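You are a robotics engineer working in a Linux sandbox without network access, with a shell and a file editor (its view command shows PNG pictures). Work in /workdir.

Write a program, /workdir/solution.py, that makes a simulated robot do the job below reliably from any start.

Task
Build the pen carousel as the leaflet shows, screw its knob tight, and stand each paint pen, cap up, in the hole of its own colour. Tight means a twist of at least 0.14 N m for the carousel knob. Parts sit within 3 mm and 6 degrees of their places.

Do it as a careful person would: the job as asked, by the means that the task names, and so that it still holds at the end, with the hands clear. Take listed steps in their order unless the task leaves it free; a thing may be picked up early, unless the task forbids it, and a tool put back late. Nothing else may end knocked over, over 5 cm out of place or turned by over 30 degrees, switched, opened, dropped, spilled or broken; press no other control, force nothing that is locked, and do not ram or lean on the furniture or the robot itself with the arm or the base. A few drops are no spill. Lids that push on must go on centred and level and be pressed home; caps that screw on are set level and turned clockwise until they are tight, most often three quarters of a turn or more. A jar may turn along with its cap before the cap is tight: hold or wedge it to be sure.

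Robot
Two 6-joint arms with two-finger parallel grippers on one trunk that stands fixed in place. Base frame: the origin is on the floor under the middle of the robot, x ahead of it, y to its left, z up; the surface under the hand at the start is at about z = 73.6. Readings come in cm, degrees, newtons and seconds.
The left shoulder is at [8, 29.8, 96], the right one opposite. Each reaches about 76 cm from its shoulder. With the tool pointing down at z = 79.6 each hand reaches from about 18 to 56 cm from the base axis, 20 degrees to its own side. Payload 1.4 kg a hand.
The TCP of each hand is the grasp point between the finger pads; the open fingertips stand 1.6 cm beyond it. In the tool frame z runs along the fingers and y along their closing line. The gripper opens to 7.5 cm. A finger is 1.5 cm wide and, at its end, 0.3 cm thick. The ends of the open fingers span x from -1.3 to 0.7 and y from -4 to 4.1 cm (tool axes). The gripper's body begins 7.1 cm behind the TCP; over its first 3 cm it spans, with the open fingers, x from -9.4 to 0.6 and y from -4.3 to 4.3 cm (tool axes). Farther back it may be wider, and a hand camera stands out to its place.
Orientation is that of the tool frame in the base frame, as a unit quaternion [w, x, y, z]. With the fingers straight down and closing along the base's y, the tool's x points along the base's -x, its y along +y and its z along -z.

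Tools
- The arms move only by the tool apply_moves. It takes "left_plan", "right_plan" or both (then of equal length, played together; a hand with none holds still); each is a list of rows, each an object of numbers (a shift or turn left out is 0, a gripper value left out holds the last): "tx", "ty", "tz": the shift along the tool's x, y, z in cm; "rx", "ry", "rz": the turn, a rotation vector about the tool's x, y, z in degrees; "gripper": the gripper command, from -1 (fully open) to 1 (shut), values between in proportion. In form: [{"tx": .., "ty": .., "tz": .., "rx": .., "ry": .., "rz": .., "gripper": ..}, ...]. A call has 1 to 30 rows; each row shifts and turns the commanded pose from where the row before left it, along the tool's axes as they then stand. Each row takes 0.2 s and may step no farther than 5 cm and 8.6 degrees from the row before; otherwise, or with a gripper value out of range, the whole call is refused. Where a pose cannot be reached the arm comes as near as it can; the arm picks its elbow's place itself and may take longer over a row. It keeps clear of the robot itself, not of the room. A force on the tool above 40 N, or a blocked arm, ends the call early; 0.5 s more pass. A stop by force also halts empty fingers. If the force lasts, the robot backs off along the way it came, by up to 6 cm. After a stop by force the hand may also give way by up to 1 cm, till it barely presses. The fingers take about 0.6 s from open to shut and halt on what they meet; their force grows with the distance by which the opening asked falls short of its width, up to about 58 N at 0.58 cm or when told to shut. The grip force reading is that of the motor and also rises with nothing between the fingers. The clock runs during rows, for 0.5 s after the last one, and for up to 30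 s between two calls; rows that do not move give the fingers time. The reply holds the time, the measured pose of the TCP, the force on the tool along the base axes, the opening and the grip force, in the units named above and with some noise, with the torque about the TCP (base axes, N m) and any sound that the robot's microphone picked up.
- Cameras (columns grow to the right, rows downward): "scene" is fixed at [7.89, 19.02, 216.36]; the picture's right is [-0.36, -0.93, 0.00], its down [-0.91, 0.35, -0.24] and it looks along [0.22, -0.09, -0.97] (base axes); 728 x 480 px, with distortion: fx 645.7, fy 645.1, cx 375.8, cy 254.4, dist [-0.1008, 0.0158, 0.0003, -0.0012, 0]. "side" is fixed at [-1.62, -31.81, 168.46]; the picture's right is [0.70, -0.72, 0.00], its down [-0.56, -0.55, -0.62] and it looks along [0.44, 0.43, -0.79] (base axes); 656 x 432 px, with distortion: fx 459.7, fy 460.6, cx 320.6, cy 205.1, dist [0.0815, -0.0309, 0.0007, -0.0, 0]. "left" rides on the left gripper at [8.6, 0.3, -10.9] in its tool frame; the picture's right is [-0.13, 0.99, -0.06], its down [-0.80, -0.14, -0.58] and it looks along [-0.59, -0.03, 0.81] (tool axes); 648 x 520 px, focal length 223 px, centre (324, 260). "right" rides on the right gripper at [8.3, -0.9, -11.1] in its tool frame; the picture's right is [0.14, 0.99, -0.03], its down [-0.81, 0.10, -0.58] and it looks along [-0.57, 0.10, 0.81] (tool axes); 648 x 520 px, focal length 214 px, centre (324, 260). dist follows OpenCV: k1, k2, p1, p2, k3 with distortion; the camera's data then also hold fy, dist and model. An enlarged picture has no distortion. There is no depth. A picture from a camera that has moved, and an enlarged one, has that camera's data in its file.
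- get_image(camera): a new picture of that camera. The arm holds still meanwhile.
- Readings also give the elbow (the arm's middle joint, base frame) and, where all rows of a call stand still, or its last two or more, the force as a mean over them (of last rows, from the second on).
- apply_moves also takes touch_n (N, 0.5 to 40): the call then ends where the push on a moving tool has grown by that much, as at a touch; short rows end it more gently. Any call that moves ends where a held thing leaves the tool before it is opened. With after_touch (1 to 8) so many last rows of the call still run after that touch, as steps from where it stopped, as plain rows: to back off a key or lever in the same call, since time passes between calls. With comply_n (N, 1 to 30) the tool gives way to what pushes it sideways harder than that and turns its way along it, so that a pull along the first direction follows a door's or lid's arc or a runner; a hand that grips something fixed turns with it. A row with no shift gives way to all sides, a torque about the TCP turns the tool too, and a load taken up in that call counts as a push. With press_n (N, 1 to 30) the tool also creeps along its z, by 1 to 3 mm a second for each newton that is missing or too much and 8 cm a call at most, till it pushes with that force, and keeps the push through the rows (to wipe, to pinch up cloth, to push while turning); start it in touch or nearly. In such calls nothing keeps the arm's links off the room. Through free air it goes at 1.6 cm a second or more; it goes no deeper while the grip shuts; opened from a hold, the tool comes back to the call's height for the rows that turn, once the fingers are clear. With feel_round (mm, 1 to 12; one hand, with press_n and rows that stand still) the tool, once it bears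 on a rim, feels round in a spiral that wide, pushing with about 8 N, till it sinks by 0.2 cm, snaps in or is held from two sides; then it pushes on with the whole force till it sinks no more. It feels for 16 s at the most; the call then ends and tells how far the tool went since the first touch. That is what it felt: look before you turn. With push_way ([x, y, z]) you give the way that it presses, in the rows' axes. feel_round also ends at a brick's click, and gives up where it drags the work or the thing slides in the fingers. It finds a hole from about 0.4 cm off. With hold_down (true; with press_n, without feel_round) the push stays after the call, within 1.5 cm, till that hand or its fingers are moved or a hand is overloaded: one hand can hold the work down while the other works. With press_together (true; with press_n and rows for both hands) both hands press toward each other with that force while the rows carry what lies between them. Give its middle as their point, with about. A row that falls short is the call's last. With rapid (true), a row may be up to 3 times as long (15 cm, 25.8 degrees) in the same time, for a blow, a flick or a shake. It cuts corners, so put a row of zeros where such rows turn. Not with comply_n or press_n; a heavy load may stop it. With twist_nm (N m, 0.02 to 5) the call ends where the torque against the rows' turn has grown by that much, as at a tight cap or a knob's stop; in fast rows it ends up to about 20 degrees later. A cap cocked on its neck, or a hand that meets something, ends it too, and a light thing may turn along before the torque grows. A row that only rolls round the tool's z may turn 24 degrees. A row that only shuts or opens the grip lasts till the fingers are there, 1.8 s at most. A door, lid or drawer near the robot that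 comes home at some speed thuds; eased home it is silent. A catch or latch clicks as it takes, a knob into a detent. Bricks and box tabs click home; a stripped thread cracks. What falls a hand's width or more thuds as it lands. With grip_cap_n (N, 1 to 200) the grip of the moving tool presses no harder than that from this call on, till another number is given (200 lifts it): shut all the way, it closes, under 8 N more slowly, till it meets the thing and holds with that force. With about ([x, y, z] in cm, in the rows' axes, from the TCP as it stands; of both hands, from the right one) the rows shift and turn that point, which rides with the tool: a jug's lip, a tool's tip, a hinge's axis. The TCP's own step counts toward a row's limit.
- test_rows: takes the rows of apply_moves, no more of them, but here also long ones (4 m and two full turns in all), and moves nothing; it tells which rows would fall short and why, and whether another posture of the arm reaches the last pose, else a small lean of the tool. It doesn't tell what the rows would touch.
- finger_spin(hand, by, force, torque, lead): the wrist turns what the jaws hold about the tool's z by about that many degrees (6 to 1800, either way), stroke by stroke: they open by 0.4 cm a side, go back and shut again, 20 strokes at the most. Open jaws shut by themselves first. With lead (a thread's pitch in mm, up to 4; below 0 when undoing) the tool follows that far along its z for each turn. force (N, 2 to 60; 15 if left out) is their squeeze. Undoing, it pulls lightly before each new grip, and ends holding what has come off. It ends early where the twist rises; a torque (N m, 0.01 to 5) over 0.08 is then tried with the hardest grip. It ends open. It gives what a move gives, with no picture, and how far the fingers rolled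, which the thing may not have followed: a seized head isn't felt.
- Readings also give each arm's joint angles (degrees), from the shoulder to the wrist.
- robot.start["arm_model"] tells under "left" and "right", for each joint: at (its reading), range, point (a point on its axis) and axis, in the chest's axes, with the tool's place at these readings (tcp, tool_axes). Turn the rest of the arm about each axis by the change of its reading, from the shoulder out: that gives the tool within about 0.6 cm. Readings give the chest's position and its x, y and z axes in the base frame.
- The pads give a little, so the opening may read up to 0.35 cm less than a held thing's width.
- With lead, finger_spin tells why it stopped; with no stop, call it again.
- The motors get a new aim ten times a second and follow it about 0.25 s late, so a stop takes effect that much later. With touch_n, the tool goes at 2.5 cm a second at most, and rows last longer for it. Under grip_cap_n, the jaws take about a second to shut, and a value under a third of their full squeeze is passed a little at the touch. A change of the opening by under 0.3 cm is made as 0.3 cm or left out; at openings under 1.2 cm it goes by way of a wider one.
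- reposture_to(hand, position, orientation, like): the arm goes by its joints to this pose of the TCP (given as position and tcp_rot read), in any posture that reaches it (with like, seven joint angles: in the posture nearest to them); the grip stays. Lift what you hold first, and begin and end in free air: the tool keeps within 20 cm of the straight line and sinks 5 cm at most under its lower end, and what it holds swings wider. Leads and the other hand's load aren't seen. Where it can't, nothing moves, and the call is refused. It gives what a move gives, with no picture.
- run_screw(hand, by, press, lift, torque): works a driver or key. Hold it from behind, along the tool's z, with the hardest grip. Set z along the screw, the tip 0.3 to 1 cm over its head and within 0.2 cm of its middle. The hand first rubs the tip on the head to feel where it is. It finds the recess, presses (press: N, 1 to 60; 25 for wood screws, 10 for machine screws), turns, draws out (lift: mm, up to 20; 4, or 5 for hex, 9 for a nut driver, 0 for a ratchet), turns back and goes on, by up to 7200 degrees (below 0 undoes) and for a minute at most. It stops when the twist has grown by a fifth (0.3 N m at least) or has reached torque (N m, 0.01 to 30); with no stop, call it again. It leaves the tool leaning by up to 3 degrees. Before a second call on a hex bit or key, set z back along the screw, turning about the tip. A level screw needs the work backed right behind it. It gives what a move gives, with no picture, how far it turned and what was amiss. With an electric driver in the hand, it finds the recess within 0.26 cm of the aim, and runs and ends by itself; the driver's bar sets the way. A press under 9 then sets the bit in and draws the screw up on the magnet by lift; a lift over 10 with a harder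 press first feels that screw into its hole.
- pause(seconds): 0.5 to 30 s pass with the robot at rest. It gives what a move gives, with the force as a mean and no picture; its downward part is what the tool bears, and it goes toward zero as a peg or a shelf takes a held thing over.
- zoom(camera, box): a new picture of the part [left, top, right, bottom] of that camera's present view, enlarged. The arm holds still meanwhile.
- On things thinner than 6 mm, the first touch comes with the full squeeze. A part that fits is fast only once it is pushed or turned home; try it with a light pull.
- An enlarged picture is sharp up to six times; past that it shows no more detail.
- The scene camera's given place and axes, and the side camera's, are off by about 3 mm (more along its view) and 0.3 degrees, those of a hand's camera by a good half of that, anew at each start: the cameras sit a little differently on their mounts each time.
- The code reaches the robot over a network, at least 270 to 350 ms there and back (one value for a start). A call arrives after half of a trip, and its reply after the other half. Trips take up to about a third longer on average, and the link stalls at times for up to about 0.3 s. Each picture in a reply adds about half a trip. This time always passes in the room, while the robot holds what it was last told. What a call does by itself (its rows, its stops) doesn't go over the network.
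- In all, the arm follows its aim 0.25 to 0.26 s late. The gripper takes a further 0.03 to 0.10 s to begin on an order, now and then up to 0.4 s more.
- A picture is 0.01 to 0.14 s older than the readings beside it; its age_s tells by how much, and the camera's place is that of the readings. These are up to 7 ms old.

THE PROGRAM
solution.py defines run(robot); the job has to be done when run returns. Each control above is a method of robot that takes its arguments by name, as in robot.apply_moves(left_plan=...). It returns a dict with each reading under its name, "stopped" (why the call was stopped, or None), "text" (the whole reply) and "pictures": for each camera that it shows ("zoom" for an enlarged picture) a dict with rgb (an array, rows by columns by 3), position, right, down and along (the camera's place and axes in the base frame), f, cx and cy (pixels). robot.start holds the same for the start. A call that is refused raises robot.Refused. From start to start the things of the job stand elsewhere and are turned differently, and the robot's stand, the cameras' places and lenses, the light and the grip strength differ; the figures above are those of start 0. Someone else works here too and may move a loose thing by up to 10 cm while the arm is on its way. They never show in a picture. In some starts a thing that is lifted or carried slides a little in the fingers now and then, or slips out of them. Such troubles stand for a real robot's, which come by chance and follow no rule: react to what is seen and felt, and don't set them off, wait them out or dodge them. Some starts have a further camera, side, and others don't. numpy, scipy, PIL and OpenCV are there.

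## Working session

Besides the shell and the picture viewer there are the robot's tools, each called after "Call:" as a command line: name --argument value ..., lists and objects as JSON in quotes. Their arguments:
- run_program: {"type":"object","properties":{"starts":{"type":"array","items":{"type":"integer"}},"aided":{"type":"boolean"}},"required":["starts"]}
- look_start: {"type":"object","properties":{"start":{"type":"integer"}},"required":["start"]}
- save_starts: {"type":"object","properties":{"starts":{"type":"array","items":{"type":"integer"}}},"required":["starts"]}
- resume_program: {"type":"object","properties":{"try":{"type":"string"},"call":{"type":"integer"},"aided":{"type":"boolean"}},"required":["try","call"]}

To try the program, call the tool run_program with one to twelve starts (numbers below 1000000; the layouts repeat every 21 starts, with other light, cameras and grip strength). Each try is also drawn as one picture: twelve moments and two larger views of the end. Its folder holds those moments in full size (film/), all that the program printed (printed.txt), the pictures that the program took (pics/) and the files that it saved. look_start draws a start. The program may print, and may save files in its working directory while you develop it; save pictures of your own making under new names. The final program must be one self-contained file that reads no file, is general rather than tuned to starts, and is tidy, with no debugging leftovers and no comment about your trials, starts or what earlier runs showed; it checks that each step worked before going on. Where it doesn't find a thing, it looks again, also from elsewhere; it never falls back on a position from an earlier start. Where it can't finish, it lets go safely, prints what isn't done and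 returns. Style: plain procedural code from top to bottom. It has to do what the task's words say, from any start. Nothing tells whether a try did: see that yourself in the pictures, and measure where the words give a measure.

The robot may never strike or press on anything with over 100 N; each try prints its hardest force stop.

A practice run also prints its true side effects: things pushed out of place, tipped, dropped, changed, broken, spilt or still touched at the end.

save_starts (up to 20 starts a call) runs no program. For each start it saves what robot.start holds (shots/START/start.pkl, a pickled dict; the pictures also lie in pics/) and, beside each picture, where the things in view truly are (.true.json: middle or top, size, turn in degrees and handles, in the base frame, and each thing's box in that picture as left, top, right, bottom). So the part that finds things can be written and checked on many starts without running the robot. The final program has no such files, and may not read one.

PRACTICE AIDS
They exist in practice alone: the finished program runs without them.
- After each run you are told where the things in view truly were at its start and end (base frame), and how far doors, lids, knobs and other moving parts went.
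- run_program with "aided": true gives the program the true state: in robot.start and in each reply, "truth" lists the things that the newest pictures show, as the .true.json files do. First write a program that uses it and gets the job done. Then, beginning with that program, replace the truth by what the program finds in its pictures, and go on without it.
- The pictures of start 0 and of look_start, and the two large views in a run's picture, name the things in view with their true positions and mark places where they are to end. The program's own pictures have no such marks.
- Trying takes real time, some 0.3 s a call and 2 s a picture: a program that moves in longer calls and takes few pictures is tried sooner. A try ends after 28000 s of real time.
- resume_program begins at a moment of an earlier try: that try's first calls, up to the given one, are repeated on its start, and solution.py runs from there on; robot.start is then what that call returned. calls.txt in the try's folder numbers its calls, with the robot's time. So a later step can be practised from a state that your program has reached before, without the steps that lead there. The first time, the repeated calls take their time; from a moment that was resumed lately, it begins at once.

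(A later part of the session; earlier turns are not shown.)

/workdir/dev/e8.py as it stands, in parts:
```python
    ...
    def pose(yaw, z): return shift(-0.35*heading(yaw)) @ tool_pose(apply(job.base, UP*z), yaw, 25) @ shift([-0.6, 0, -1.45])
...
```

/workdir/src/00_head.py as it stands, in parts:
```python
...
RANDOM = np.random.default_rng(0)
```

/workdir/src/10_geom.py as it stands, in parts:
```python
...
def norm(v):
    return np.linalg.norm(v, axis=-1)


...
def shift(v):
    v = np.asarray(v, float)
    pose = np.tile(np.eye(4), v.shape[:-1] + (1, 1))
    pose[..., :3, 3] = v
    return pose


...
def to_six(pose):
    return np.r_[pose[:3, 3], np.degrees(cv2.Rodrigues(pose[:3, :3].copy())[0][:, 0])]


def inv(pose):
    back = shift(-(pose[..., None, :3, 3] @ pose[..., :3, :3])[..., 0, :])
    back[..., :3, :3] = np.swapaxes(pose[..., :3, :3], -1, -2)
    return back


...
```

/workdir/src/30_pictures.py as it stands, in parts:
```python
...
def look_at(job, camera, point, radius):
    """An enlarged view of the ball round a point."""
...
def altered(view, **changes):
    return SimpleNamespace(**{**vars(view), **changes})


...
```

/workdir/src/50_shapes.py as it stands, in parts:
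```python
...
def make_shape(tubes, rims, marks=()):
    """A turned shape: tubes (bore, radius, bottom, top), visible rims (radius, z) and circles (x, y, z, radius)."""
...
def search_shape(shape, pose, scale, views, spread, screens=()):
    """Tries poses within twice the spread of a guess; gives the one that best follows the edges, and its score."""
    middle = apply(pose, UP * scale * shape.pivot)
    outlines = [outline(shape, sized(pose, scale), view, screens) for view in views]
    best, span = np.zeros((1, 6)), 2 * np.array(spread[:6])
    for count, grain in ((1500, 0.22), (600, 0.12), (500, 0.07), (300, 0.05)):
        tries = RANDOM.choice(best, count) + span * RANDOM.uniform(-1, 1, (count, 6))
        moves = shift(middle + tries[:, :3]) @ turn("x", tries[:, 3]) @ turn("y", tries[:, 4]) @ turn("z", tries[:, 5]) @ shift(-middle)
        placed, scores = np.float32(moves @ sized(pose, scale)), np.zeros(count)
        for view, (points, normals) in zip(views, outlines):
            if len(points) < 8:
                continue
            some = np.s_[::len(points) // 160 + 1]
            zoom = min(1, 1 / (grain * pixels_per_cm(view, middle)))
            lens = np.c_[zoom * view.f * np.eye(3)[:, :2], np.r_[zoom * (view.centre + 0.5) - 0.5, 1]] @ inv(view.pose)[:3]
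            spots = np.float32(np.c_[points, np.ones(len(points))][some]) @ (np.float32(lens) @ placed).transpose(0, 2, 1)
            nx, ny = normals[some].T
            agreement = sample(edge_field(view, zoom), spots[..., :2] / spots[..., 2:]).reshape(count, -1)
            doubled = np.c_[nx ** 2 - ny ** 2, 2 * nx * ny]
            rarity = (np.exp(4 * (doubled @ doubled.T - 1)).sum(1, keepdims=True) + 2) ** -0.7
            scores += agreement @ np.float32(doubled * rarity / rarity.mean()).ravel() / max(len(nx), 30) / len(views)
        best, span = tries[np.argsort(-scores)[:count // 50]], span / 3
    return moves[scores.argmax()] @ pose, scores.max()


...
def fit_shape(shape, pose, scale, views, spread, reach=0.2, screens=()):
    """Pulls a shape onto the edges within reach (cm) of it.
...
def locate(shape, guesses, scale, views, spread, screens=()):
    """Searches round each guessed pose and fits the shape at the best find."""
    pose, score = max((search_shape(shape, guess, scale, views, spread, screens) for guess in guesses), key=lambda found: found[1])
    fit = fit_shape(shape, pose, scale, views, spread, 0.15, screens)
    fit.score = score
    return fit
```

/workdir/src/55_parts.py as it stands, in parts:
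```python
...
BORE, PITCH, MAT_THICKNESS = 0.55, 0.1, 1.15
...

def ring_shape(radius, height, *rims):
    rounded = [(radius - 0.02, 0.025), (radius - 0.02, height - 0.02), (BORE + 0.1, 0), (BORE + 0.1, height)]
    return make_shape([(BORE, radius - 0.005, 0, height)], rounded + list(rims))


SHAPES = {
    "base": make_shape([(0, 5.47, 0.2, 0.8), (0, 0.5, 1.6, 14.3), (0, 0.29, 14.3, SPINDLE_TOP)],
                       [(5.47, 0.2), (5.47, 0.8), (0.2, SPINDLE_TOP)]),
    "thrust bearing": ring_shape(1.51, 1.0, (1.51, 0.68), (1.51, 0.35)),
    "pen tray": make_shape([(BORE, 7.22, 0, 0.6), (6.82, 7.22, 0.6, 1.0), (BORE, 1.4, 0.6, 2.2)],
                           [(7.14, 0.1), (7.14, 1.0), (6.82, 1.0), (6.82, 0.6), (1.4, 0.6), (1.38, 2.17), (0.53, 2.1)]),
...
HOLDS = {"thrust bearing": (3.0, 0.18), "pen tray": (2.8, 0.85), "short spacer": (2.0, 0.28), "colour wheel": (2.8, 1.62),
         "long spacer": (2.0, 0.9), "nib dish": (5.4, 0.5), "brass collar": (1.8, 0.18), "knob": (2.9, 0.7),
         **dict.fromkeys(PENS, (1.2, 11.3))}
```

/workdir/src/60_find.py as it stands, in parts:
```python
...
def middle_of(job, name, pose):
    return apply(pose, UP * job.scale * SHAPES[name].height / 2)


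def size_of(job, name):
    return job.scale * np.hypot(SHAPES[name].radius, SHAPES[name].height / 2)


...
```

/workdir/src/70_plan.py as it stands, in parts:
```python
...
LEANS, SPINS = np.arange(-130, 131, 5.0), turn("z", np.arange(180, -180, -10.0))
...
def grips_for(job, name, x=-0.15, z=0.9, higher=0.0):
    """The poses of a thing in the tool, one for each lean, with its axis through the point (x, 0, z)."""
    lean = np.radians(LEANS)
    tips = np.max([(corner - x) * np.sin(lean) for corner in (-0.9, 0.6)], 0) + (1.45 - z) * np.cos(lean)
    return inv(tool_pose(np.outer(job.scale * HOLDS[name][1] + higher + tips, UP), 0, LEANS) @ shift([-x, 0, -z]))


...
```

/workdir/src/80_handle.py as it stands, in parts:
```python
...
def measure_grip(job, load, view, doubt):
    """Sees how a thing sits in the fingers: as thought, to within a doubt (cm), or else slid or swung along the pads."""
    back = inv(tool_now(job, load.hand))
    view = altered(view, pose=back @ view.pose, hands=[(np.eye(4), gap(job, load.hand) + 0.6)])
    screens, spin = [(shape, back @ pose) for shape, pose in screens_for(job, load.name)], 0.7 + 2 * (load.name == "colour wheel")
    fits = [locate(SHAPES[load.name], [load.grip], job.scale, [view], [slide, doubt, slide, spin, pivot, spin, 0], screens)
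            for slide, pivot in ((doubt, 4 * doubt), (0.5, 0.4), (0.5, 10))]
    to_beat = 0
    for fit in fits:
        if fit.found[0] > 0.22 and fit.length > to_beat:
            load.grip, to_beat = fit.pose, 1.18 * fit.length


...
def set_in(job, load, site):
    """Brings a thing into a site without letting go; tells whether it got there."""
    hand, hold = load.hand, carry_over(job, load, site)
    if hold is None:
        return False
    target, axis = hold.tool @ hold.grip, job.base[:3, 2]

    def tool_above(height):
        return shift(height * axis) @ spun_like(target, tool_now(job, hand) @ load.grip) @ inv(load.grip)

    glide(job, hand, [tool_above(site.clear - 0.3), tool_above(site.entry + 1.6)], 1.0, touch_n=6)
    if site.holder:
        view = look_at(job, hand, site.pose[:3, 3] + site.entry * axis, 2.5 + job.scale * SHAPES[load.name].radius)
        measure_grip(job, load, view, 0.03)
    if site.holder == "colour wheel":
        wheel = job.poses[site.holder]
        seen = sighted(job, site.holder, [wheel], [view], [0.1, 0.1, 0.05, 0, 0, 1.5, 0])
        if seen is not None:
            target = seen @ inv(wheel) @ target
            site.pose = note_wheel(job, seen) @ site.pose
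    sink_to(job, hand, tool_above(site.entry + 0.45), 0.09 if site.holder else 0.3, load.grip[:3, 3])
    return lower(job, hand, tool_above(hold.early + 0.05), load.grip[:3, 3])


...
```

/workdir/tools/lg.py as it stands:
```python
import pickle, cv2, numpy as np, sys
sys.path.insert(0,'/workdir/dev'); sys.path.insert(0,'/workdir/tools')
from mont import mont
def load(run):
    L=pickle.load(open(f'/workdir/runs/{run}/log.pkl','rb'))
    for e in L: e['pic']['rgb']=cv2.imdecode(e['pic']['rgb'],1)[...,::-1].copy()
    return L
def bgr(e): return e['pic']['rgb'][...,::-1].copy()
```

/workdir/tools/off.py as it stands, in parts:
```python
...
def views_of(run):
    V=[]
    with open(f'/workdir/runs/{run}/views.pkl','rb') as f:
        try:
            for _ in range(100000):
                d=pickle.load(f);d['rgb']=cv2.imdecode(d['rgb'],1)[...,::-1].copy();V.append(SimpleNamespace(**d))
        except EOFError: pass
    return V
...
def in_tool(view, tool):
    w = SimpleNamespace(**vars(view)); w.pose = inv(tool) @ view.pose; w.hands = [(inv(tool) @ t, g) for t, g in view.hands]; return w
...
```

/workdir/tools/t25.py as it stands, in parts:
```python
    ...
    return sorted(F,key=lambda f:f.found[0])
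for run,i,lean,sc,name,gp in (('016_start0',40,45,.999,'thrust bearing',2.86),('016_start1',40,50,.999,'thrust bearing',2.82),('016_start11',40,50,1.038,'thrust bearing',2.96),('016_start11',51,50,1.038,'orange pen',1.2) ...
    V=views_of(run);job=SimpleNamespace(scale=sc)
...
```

View /workdir/v/a.png

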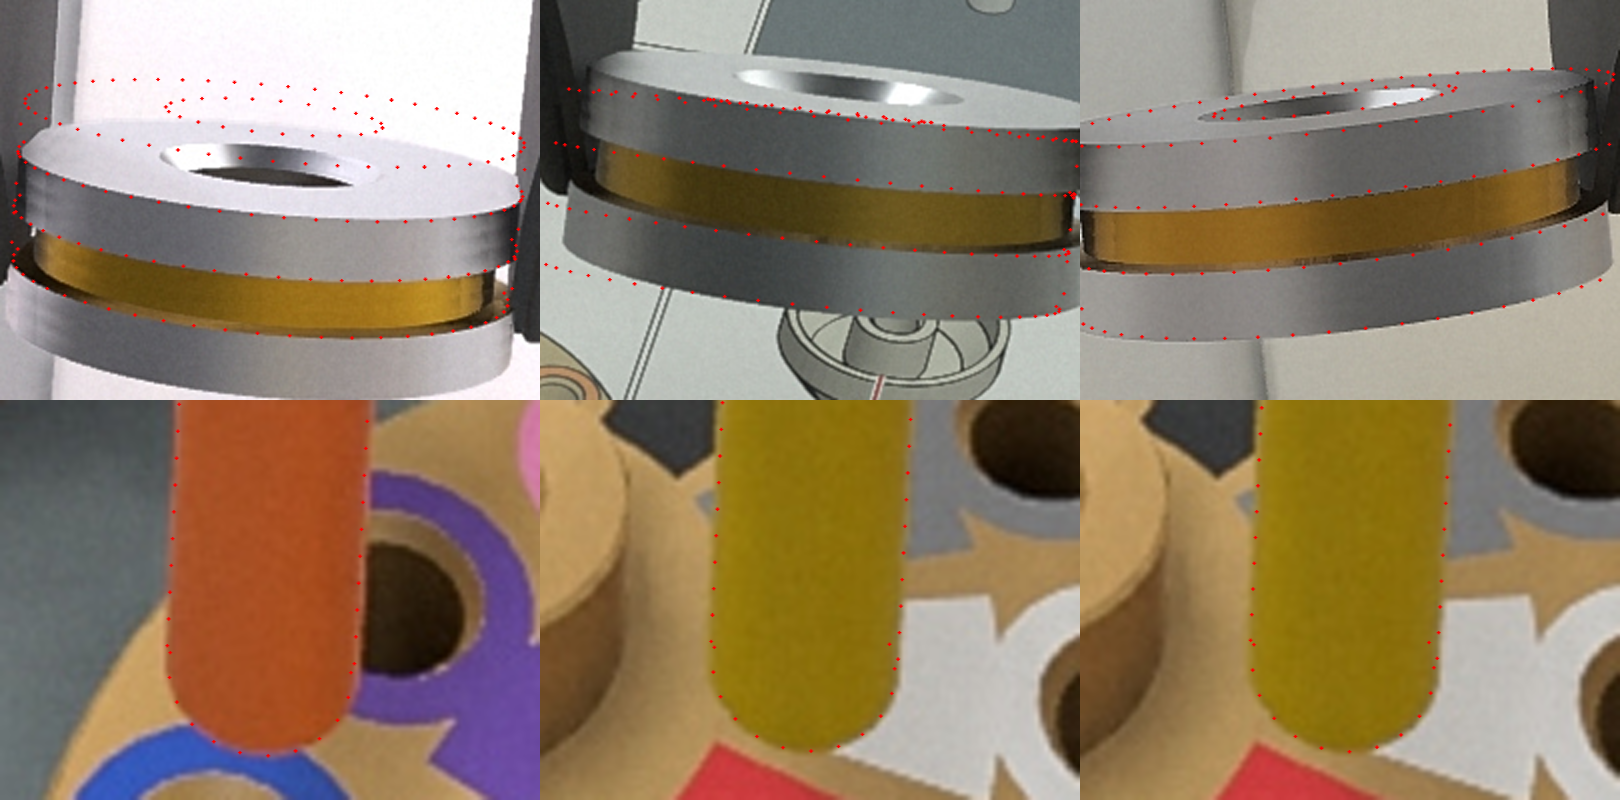

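```bash
cd /workdir/tools && export OPENBLAS_NUM_THREADS=1 && cat > t26.py <<'E'
from off import *
D=[]
for run,I,lean,sc,name,gp in (('016_start0',[40,41,45,46],45,.999,'thrust bearing',2.86),('016_start1',[40,41,44,46],50,.999,'thrust bearing',2.82),('016_start11',[40,41],50,1.038,'thrust bearing',2.96)):
    V=views_of(run);job=SimpleNamespace(scale=sc)
    g=grips_for(job,name)[list(LEANS).index(lean)]
    for i in I:
        v=V[i];tool=min([t for t,o in v.hands],key=lambda t:norm((t-v.pose)[:3,3]));w=in_tool(v,tool);w.hands=[(np.eye(4),gp+.6)]
        D.append((w,g,sc,tool,v.truth[name]))
def sh(z0,z1,z2,z3,r,b,c):
    return make_shape([(BORE,r,z0,z1),(BORE,c,z1,z2),(BORE,r,z2,z3)],[(r,z0),(r,z1),(r,z2),(r,z3),(b,z0),(b,z3)])
job=SimpleNamespace(scale=1)
for p in [(0,.35,.65,1,1.5,.65,1.4),(0,.33,.67,1,1.5,.65,1.4),(0,.35,.65,1,1.5,.68,1.42),(0,.35,.65,1,1.5,.62,1.38)]:
    s=sh(*p);out=[]
    for w,g,sc,tool,t in D:
        F=[fit_shape(s,shift(RANDOM.normal(0,[.15,.03,.15]))@g,sc,[w],[.2,.1,.2,.7,2,.7,0],.15) for _ in range(12)]
        f=max(F,key=lambda f:f.length);out.append(f.found[0])
        if p[1]==.35 and p[5]==.65:
            L=[locate(s,[g],sc,[w],[sl,.1,sl,.7,pv,.7,0]) for sl,pv in ((.15,.6),(.15,.6),(.5,.4),(.5,10))]
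            print(f.found,round(f.length,1),(f.pose-g)[:3,3],to_six(f.pose@inv(g))[4].round(1),middle_of(job,name,tool@f.pose)-t['centre'],[round(l.length,1) for l in L])
    print(p,np.array(out),np.mean(out))
E
python3 t26.py
```

```text
[0.73] 18.0 [-0.03 -0.    0.02] 0.9 [-0.21  0.48 -0.13] [18.0, 15.6, 17.7, 7.6]
[0.69] 17.7 [-0.03 -0.01  0.02] 0.9 [-0.16  0.44 -0.02] [7.9, 16.9, 7.5, 7.6]
[0.68] 14.7 [-0.01 -0.01 -0.05] 8.1 [-0.18  0.38 -0.04] [10.0, 8.7, 7.0, 12.3]
[0.47] 12.0 [-0.06 -0.01 -0.02] 6.9 [-0.12  0.4  -0.03] [8.4, 8.7, 6.5, 12.3]
[0.73] 16.2 [0.04 0.02 0.03] 0.6 [-0.13 -0.23  0.11] [7.2, 7.5, 16.1, 9.2]
[0.69] 16.5 [ 0.09 -0.01 -0.06] 0.7 [-0.18 -0.32  0.18] [7.5, 7.8, 7.5, 10.3]
[0.71] 15.6 [ 0.06  0.01 -0.03] 2.5 [-0.1  -0.2   0.18] [14.8, 14.1, 15.4, 11.7]
[0.69] 15.0 [ 0.07  0.02 -0.03] 2.5 [-0.15 -0.16  0.12] [7.5, 7.6, 7.2, 11.7]
[0.71] 15.9 [ 0.09 -0.01 -0.06] 0.6 [-0.26 -0.04 -0.18] [15.6, 15.4, 16.5, 16.8]
[0.69] 15.0 [ 0.07 -0.   -0.01] 0.6 [-0.19 -0.03 -0.16] [15.1, 15.1, 15.4, 10.2]
(0, 0.35, 0.65, 1, 1.5, 0.65, 1.4) [0.73 0.69 0.68 0.47 0.73 0.69 0.71 0.69 0.71 0.69] 0.6786680083864255
(0, 0.33, 0.67, 1, 1.5, 0.65, 1.4) [0.69 0.65 0.63 0.41 0.66 0.65 0.64 0.63 0.68 0.66] 0.6298131392218674
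(0, 0.35, 0.65, 1, 1.5, 0.68, 1.42) [0.73 0.72 0.7  0.51 0.72 0.67 0.7  0.69 0.7  0.67] 0.6792922718815041
(0, 0.35, 0.65, 1, 1.5, 0.62, 1.38) [0.72 0.7  0.7  0.59 0.72 0.69 0.72 0.69 0.69 0.69] 0.6914087677862486
```

```bash
cd /workdir && python3 - <<'E'
def sub(f,a,b,n=1):
    s=open(f).read();assert s.count(a)==n,(f,a,s.count(a));open(f,'w').write(s.replace(a,b))
f='src/50_shapes.py'
sub(f,"in ((1500, 0.22), (600, 0.12), (500, 0.07), (300, 0.05)):","in zip((1500, 600, 400, 300), (0.22, 0.12, 0.07) if len(views) > 2 else (0.1, 0.07, 0.05, 0.04)):")
sub('src/55_parts.py','''ring_shape(1.51, 1.0, (1.51, 0.68), (1.51, 0.35)),''','''make_shape([(BORE, 1.5, 0, 0.35), (BORE, 1.4, 0, 1.0), (BORE, 1.5, 0.65, 1.0)],
                                 [(1.5, 0), (1.5, 0.35), (1.5, 0.65), (1.5, 1.0), (0.63, 0), (0.63, 1.0)]),''')
sub('src/55_parts.py','''def ring_shape(radius, height, *rims):
    rounded = [(radius - 0.02, 0.025), (radius - 0.02, height - 0.02), (BORE + 0.1, 0), (BORE + 0.1, height)]
    return make_shape([(BORE, radius - 0.005, 0, height)], rounded + list(rims))''','''def ring_shape(radius, height):
    rims = [(radius - 0.02, 0.025), (radius - 0.02, height - 0.02), (BORE + 0.1, 0), (BORE + 0.1, height)]
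    return make_shape([(BORE, radius - 0.005, 0, height)], rims)''')
f='src/80_handle.py'
sub(f,"    fits = [locate(SHAPES[load.name], [load.grip]","    shape = altered(SHAPES[load.name], pivot=HOLDS[load.name][1] + 0.5)\n    fits = [locate(shape, [load.grip]")
sub(f,"view = look_at(job, hand, site.pose[:3, 3] + site.entry * axis, 2.5 + job.scale * SHAPES[load.name].radius)","view = look_at(job, hand, middle_of(job, load.name, site.pose) + site.entry * axis, size_of(job, load.name) + 2.5)")
sub('tools/t26.py',"(0,.35,.65,1,1.5,.65,1.4),(0,.33,.67,1,1.5,.65,1.4),(0,.35,.65,1,1.5,.68,1.42),(0,.35,.65,1,1.5,.62,1.38)]","(0,.35,.65,1,1.5,.65,1.4)]")
sub('tools/t26.py',"s=sh(*p)","s=SHAPES[name]")
E
cd tools; export OPENBLAS_NUM_THREADS=1; python3 t26.py; ls; cat t8.py | head -40
```

```text
[0.72] 18.0 [-0.03 -0.    0.02] 0.8 [-0.21  0.49 -0.13] [18.0, 18.4, 18.0, 17.1]
[0.68] 17.4 [-0.05 -0.    0.03] 0.8 [-0.15  0.46 -0.01] [17.7, 17.7, 17.2, 17.7]
[0.67] 13.8 [-0.03 -0.01 -0.03] 8.0 [-0.16  0.4  -0.04] [9.9, 9.8, 7.5, 12.6]
[0.38] 11.4 [ 0.05 -0.02 -0.25] 5.4 [-0.29  0.21  0.02] [9.8, 8.7, 6.6, 12.4]
[0.72] 16.5 [0.04 0.02 0.02] 0.6 [-0.14 -0.22  0.11] [16.3, 15.4, 15.6, 16.5]
[0.69] 16.2 [ 0.09  0.01 -0.06] 0.7 [-0.19 -0.31  0.17] [15.4, 15.1, 15.6, 15.8]
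[0.72] 15.4 [ 0.05  0.02 -0.01] 2.5 [-0.08 -0.19  0.18] [14.7, 15.4, 15.6, 15.0]
[0.69] 15.0 [ 0.06  0.02 -0.04] 2.4 [-0.15 -0.16  0.13] [15.3, 14.1, 15.1, 12.0]
[0.69] 15.8 [ 0.05 -0.02  0.03] 0.5 [-0.18 -0.1  -0.2 ] [16.3, 15.9, 15.9, 16.3]
[0.69] 15.3 [ 0.06 -0.   -0.  ] 0.6 [-0.18 -0.03 -0.16] [16.2, 15.4, 16.1, 16.1]
(0, 0.35, 0.65, 1, 1.5, 0.65, 1.4) [0.72 0.68 0.67 0.38 0.72 0.69 0.72 0.69 0.69 0.69] 0.6653086580808876
a.txt
b.txt
ba.py
big.pkl
body.pkl
body.py
body2.py
body3.py
dims.py
dims2.py
fitkin.py
fr.py
jobs.pkl
lg.py
lg.sh
mk.sh
mont.py
mv.sh
off.py
pens.pkl
plans.py
sv.py
t1.py
t10.py
t11.py
t12.py
t13.py
t14.py
t2.py
t20.py
t21.py
t22.py
t23.py
t24.py
t25.py
t26.py
t3.py
t4.py
t5.py
t6.py
t7.py
t8.py
t9.py
t_cal.py
tips.py
v1.py
from off import *
from t1 import whole
O=pickle.load(open('pens.pkl','rb'));J={}
for i in (map(int,sys.argv[1:]) if sys.argv[1:] else O):
    job,P,c,T=O[i];_,V,T=survey_data(i);V=[v for v in V if v.tag in('tile','cal')];V.append(altered(whole(i)[0],pose=V[0].pose));balance(job,V);t=time.time()
    F=find_parts(job,list(SEATS),from_above(V),V);d=middle_of(job,'pen tray',job.poses['pen tray'])-T['pen tray']['centre'];print(i%21,round(time.time()-t,1),end=': ')
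    for n in SEATS:
        if n not in job.poses: print(n,'MISSING',[round(f[0],2) for f in F if f[1]==n],end=' ');continue
        m=[f[0] for f in F if f[2] is job.poses[n]][0];o=max([f[0] for f in F if f[1]==n and norm(f[2][:3,3]-job.poses[n][:3,3])>3],default=0)
        e=norm(middle_of(job,n,job.poses[n])-d-T[n]['centre']) if n in T else 0;tl=angle_between(job.poses[n][:3,2],UP)
        print(f"{n[:4]} {m:.2f}/{o:.2f}"+(f" ERR{e:.1f}" if e>.45 else '')+(f" tilt{tl:.0f}({T.get(n,{}).get('tilt')})" if tl>3 or T.get(n,{}).get('tilt',0)>3 else ''),end=' | ')
    print();J[i]=job
if not sys.argv[1:]: pickle.dump(J,open('jobs.pkl','wb'))
```

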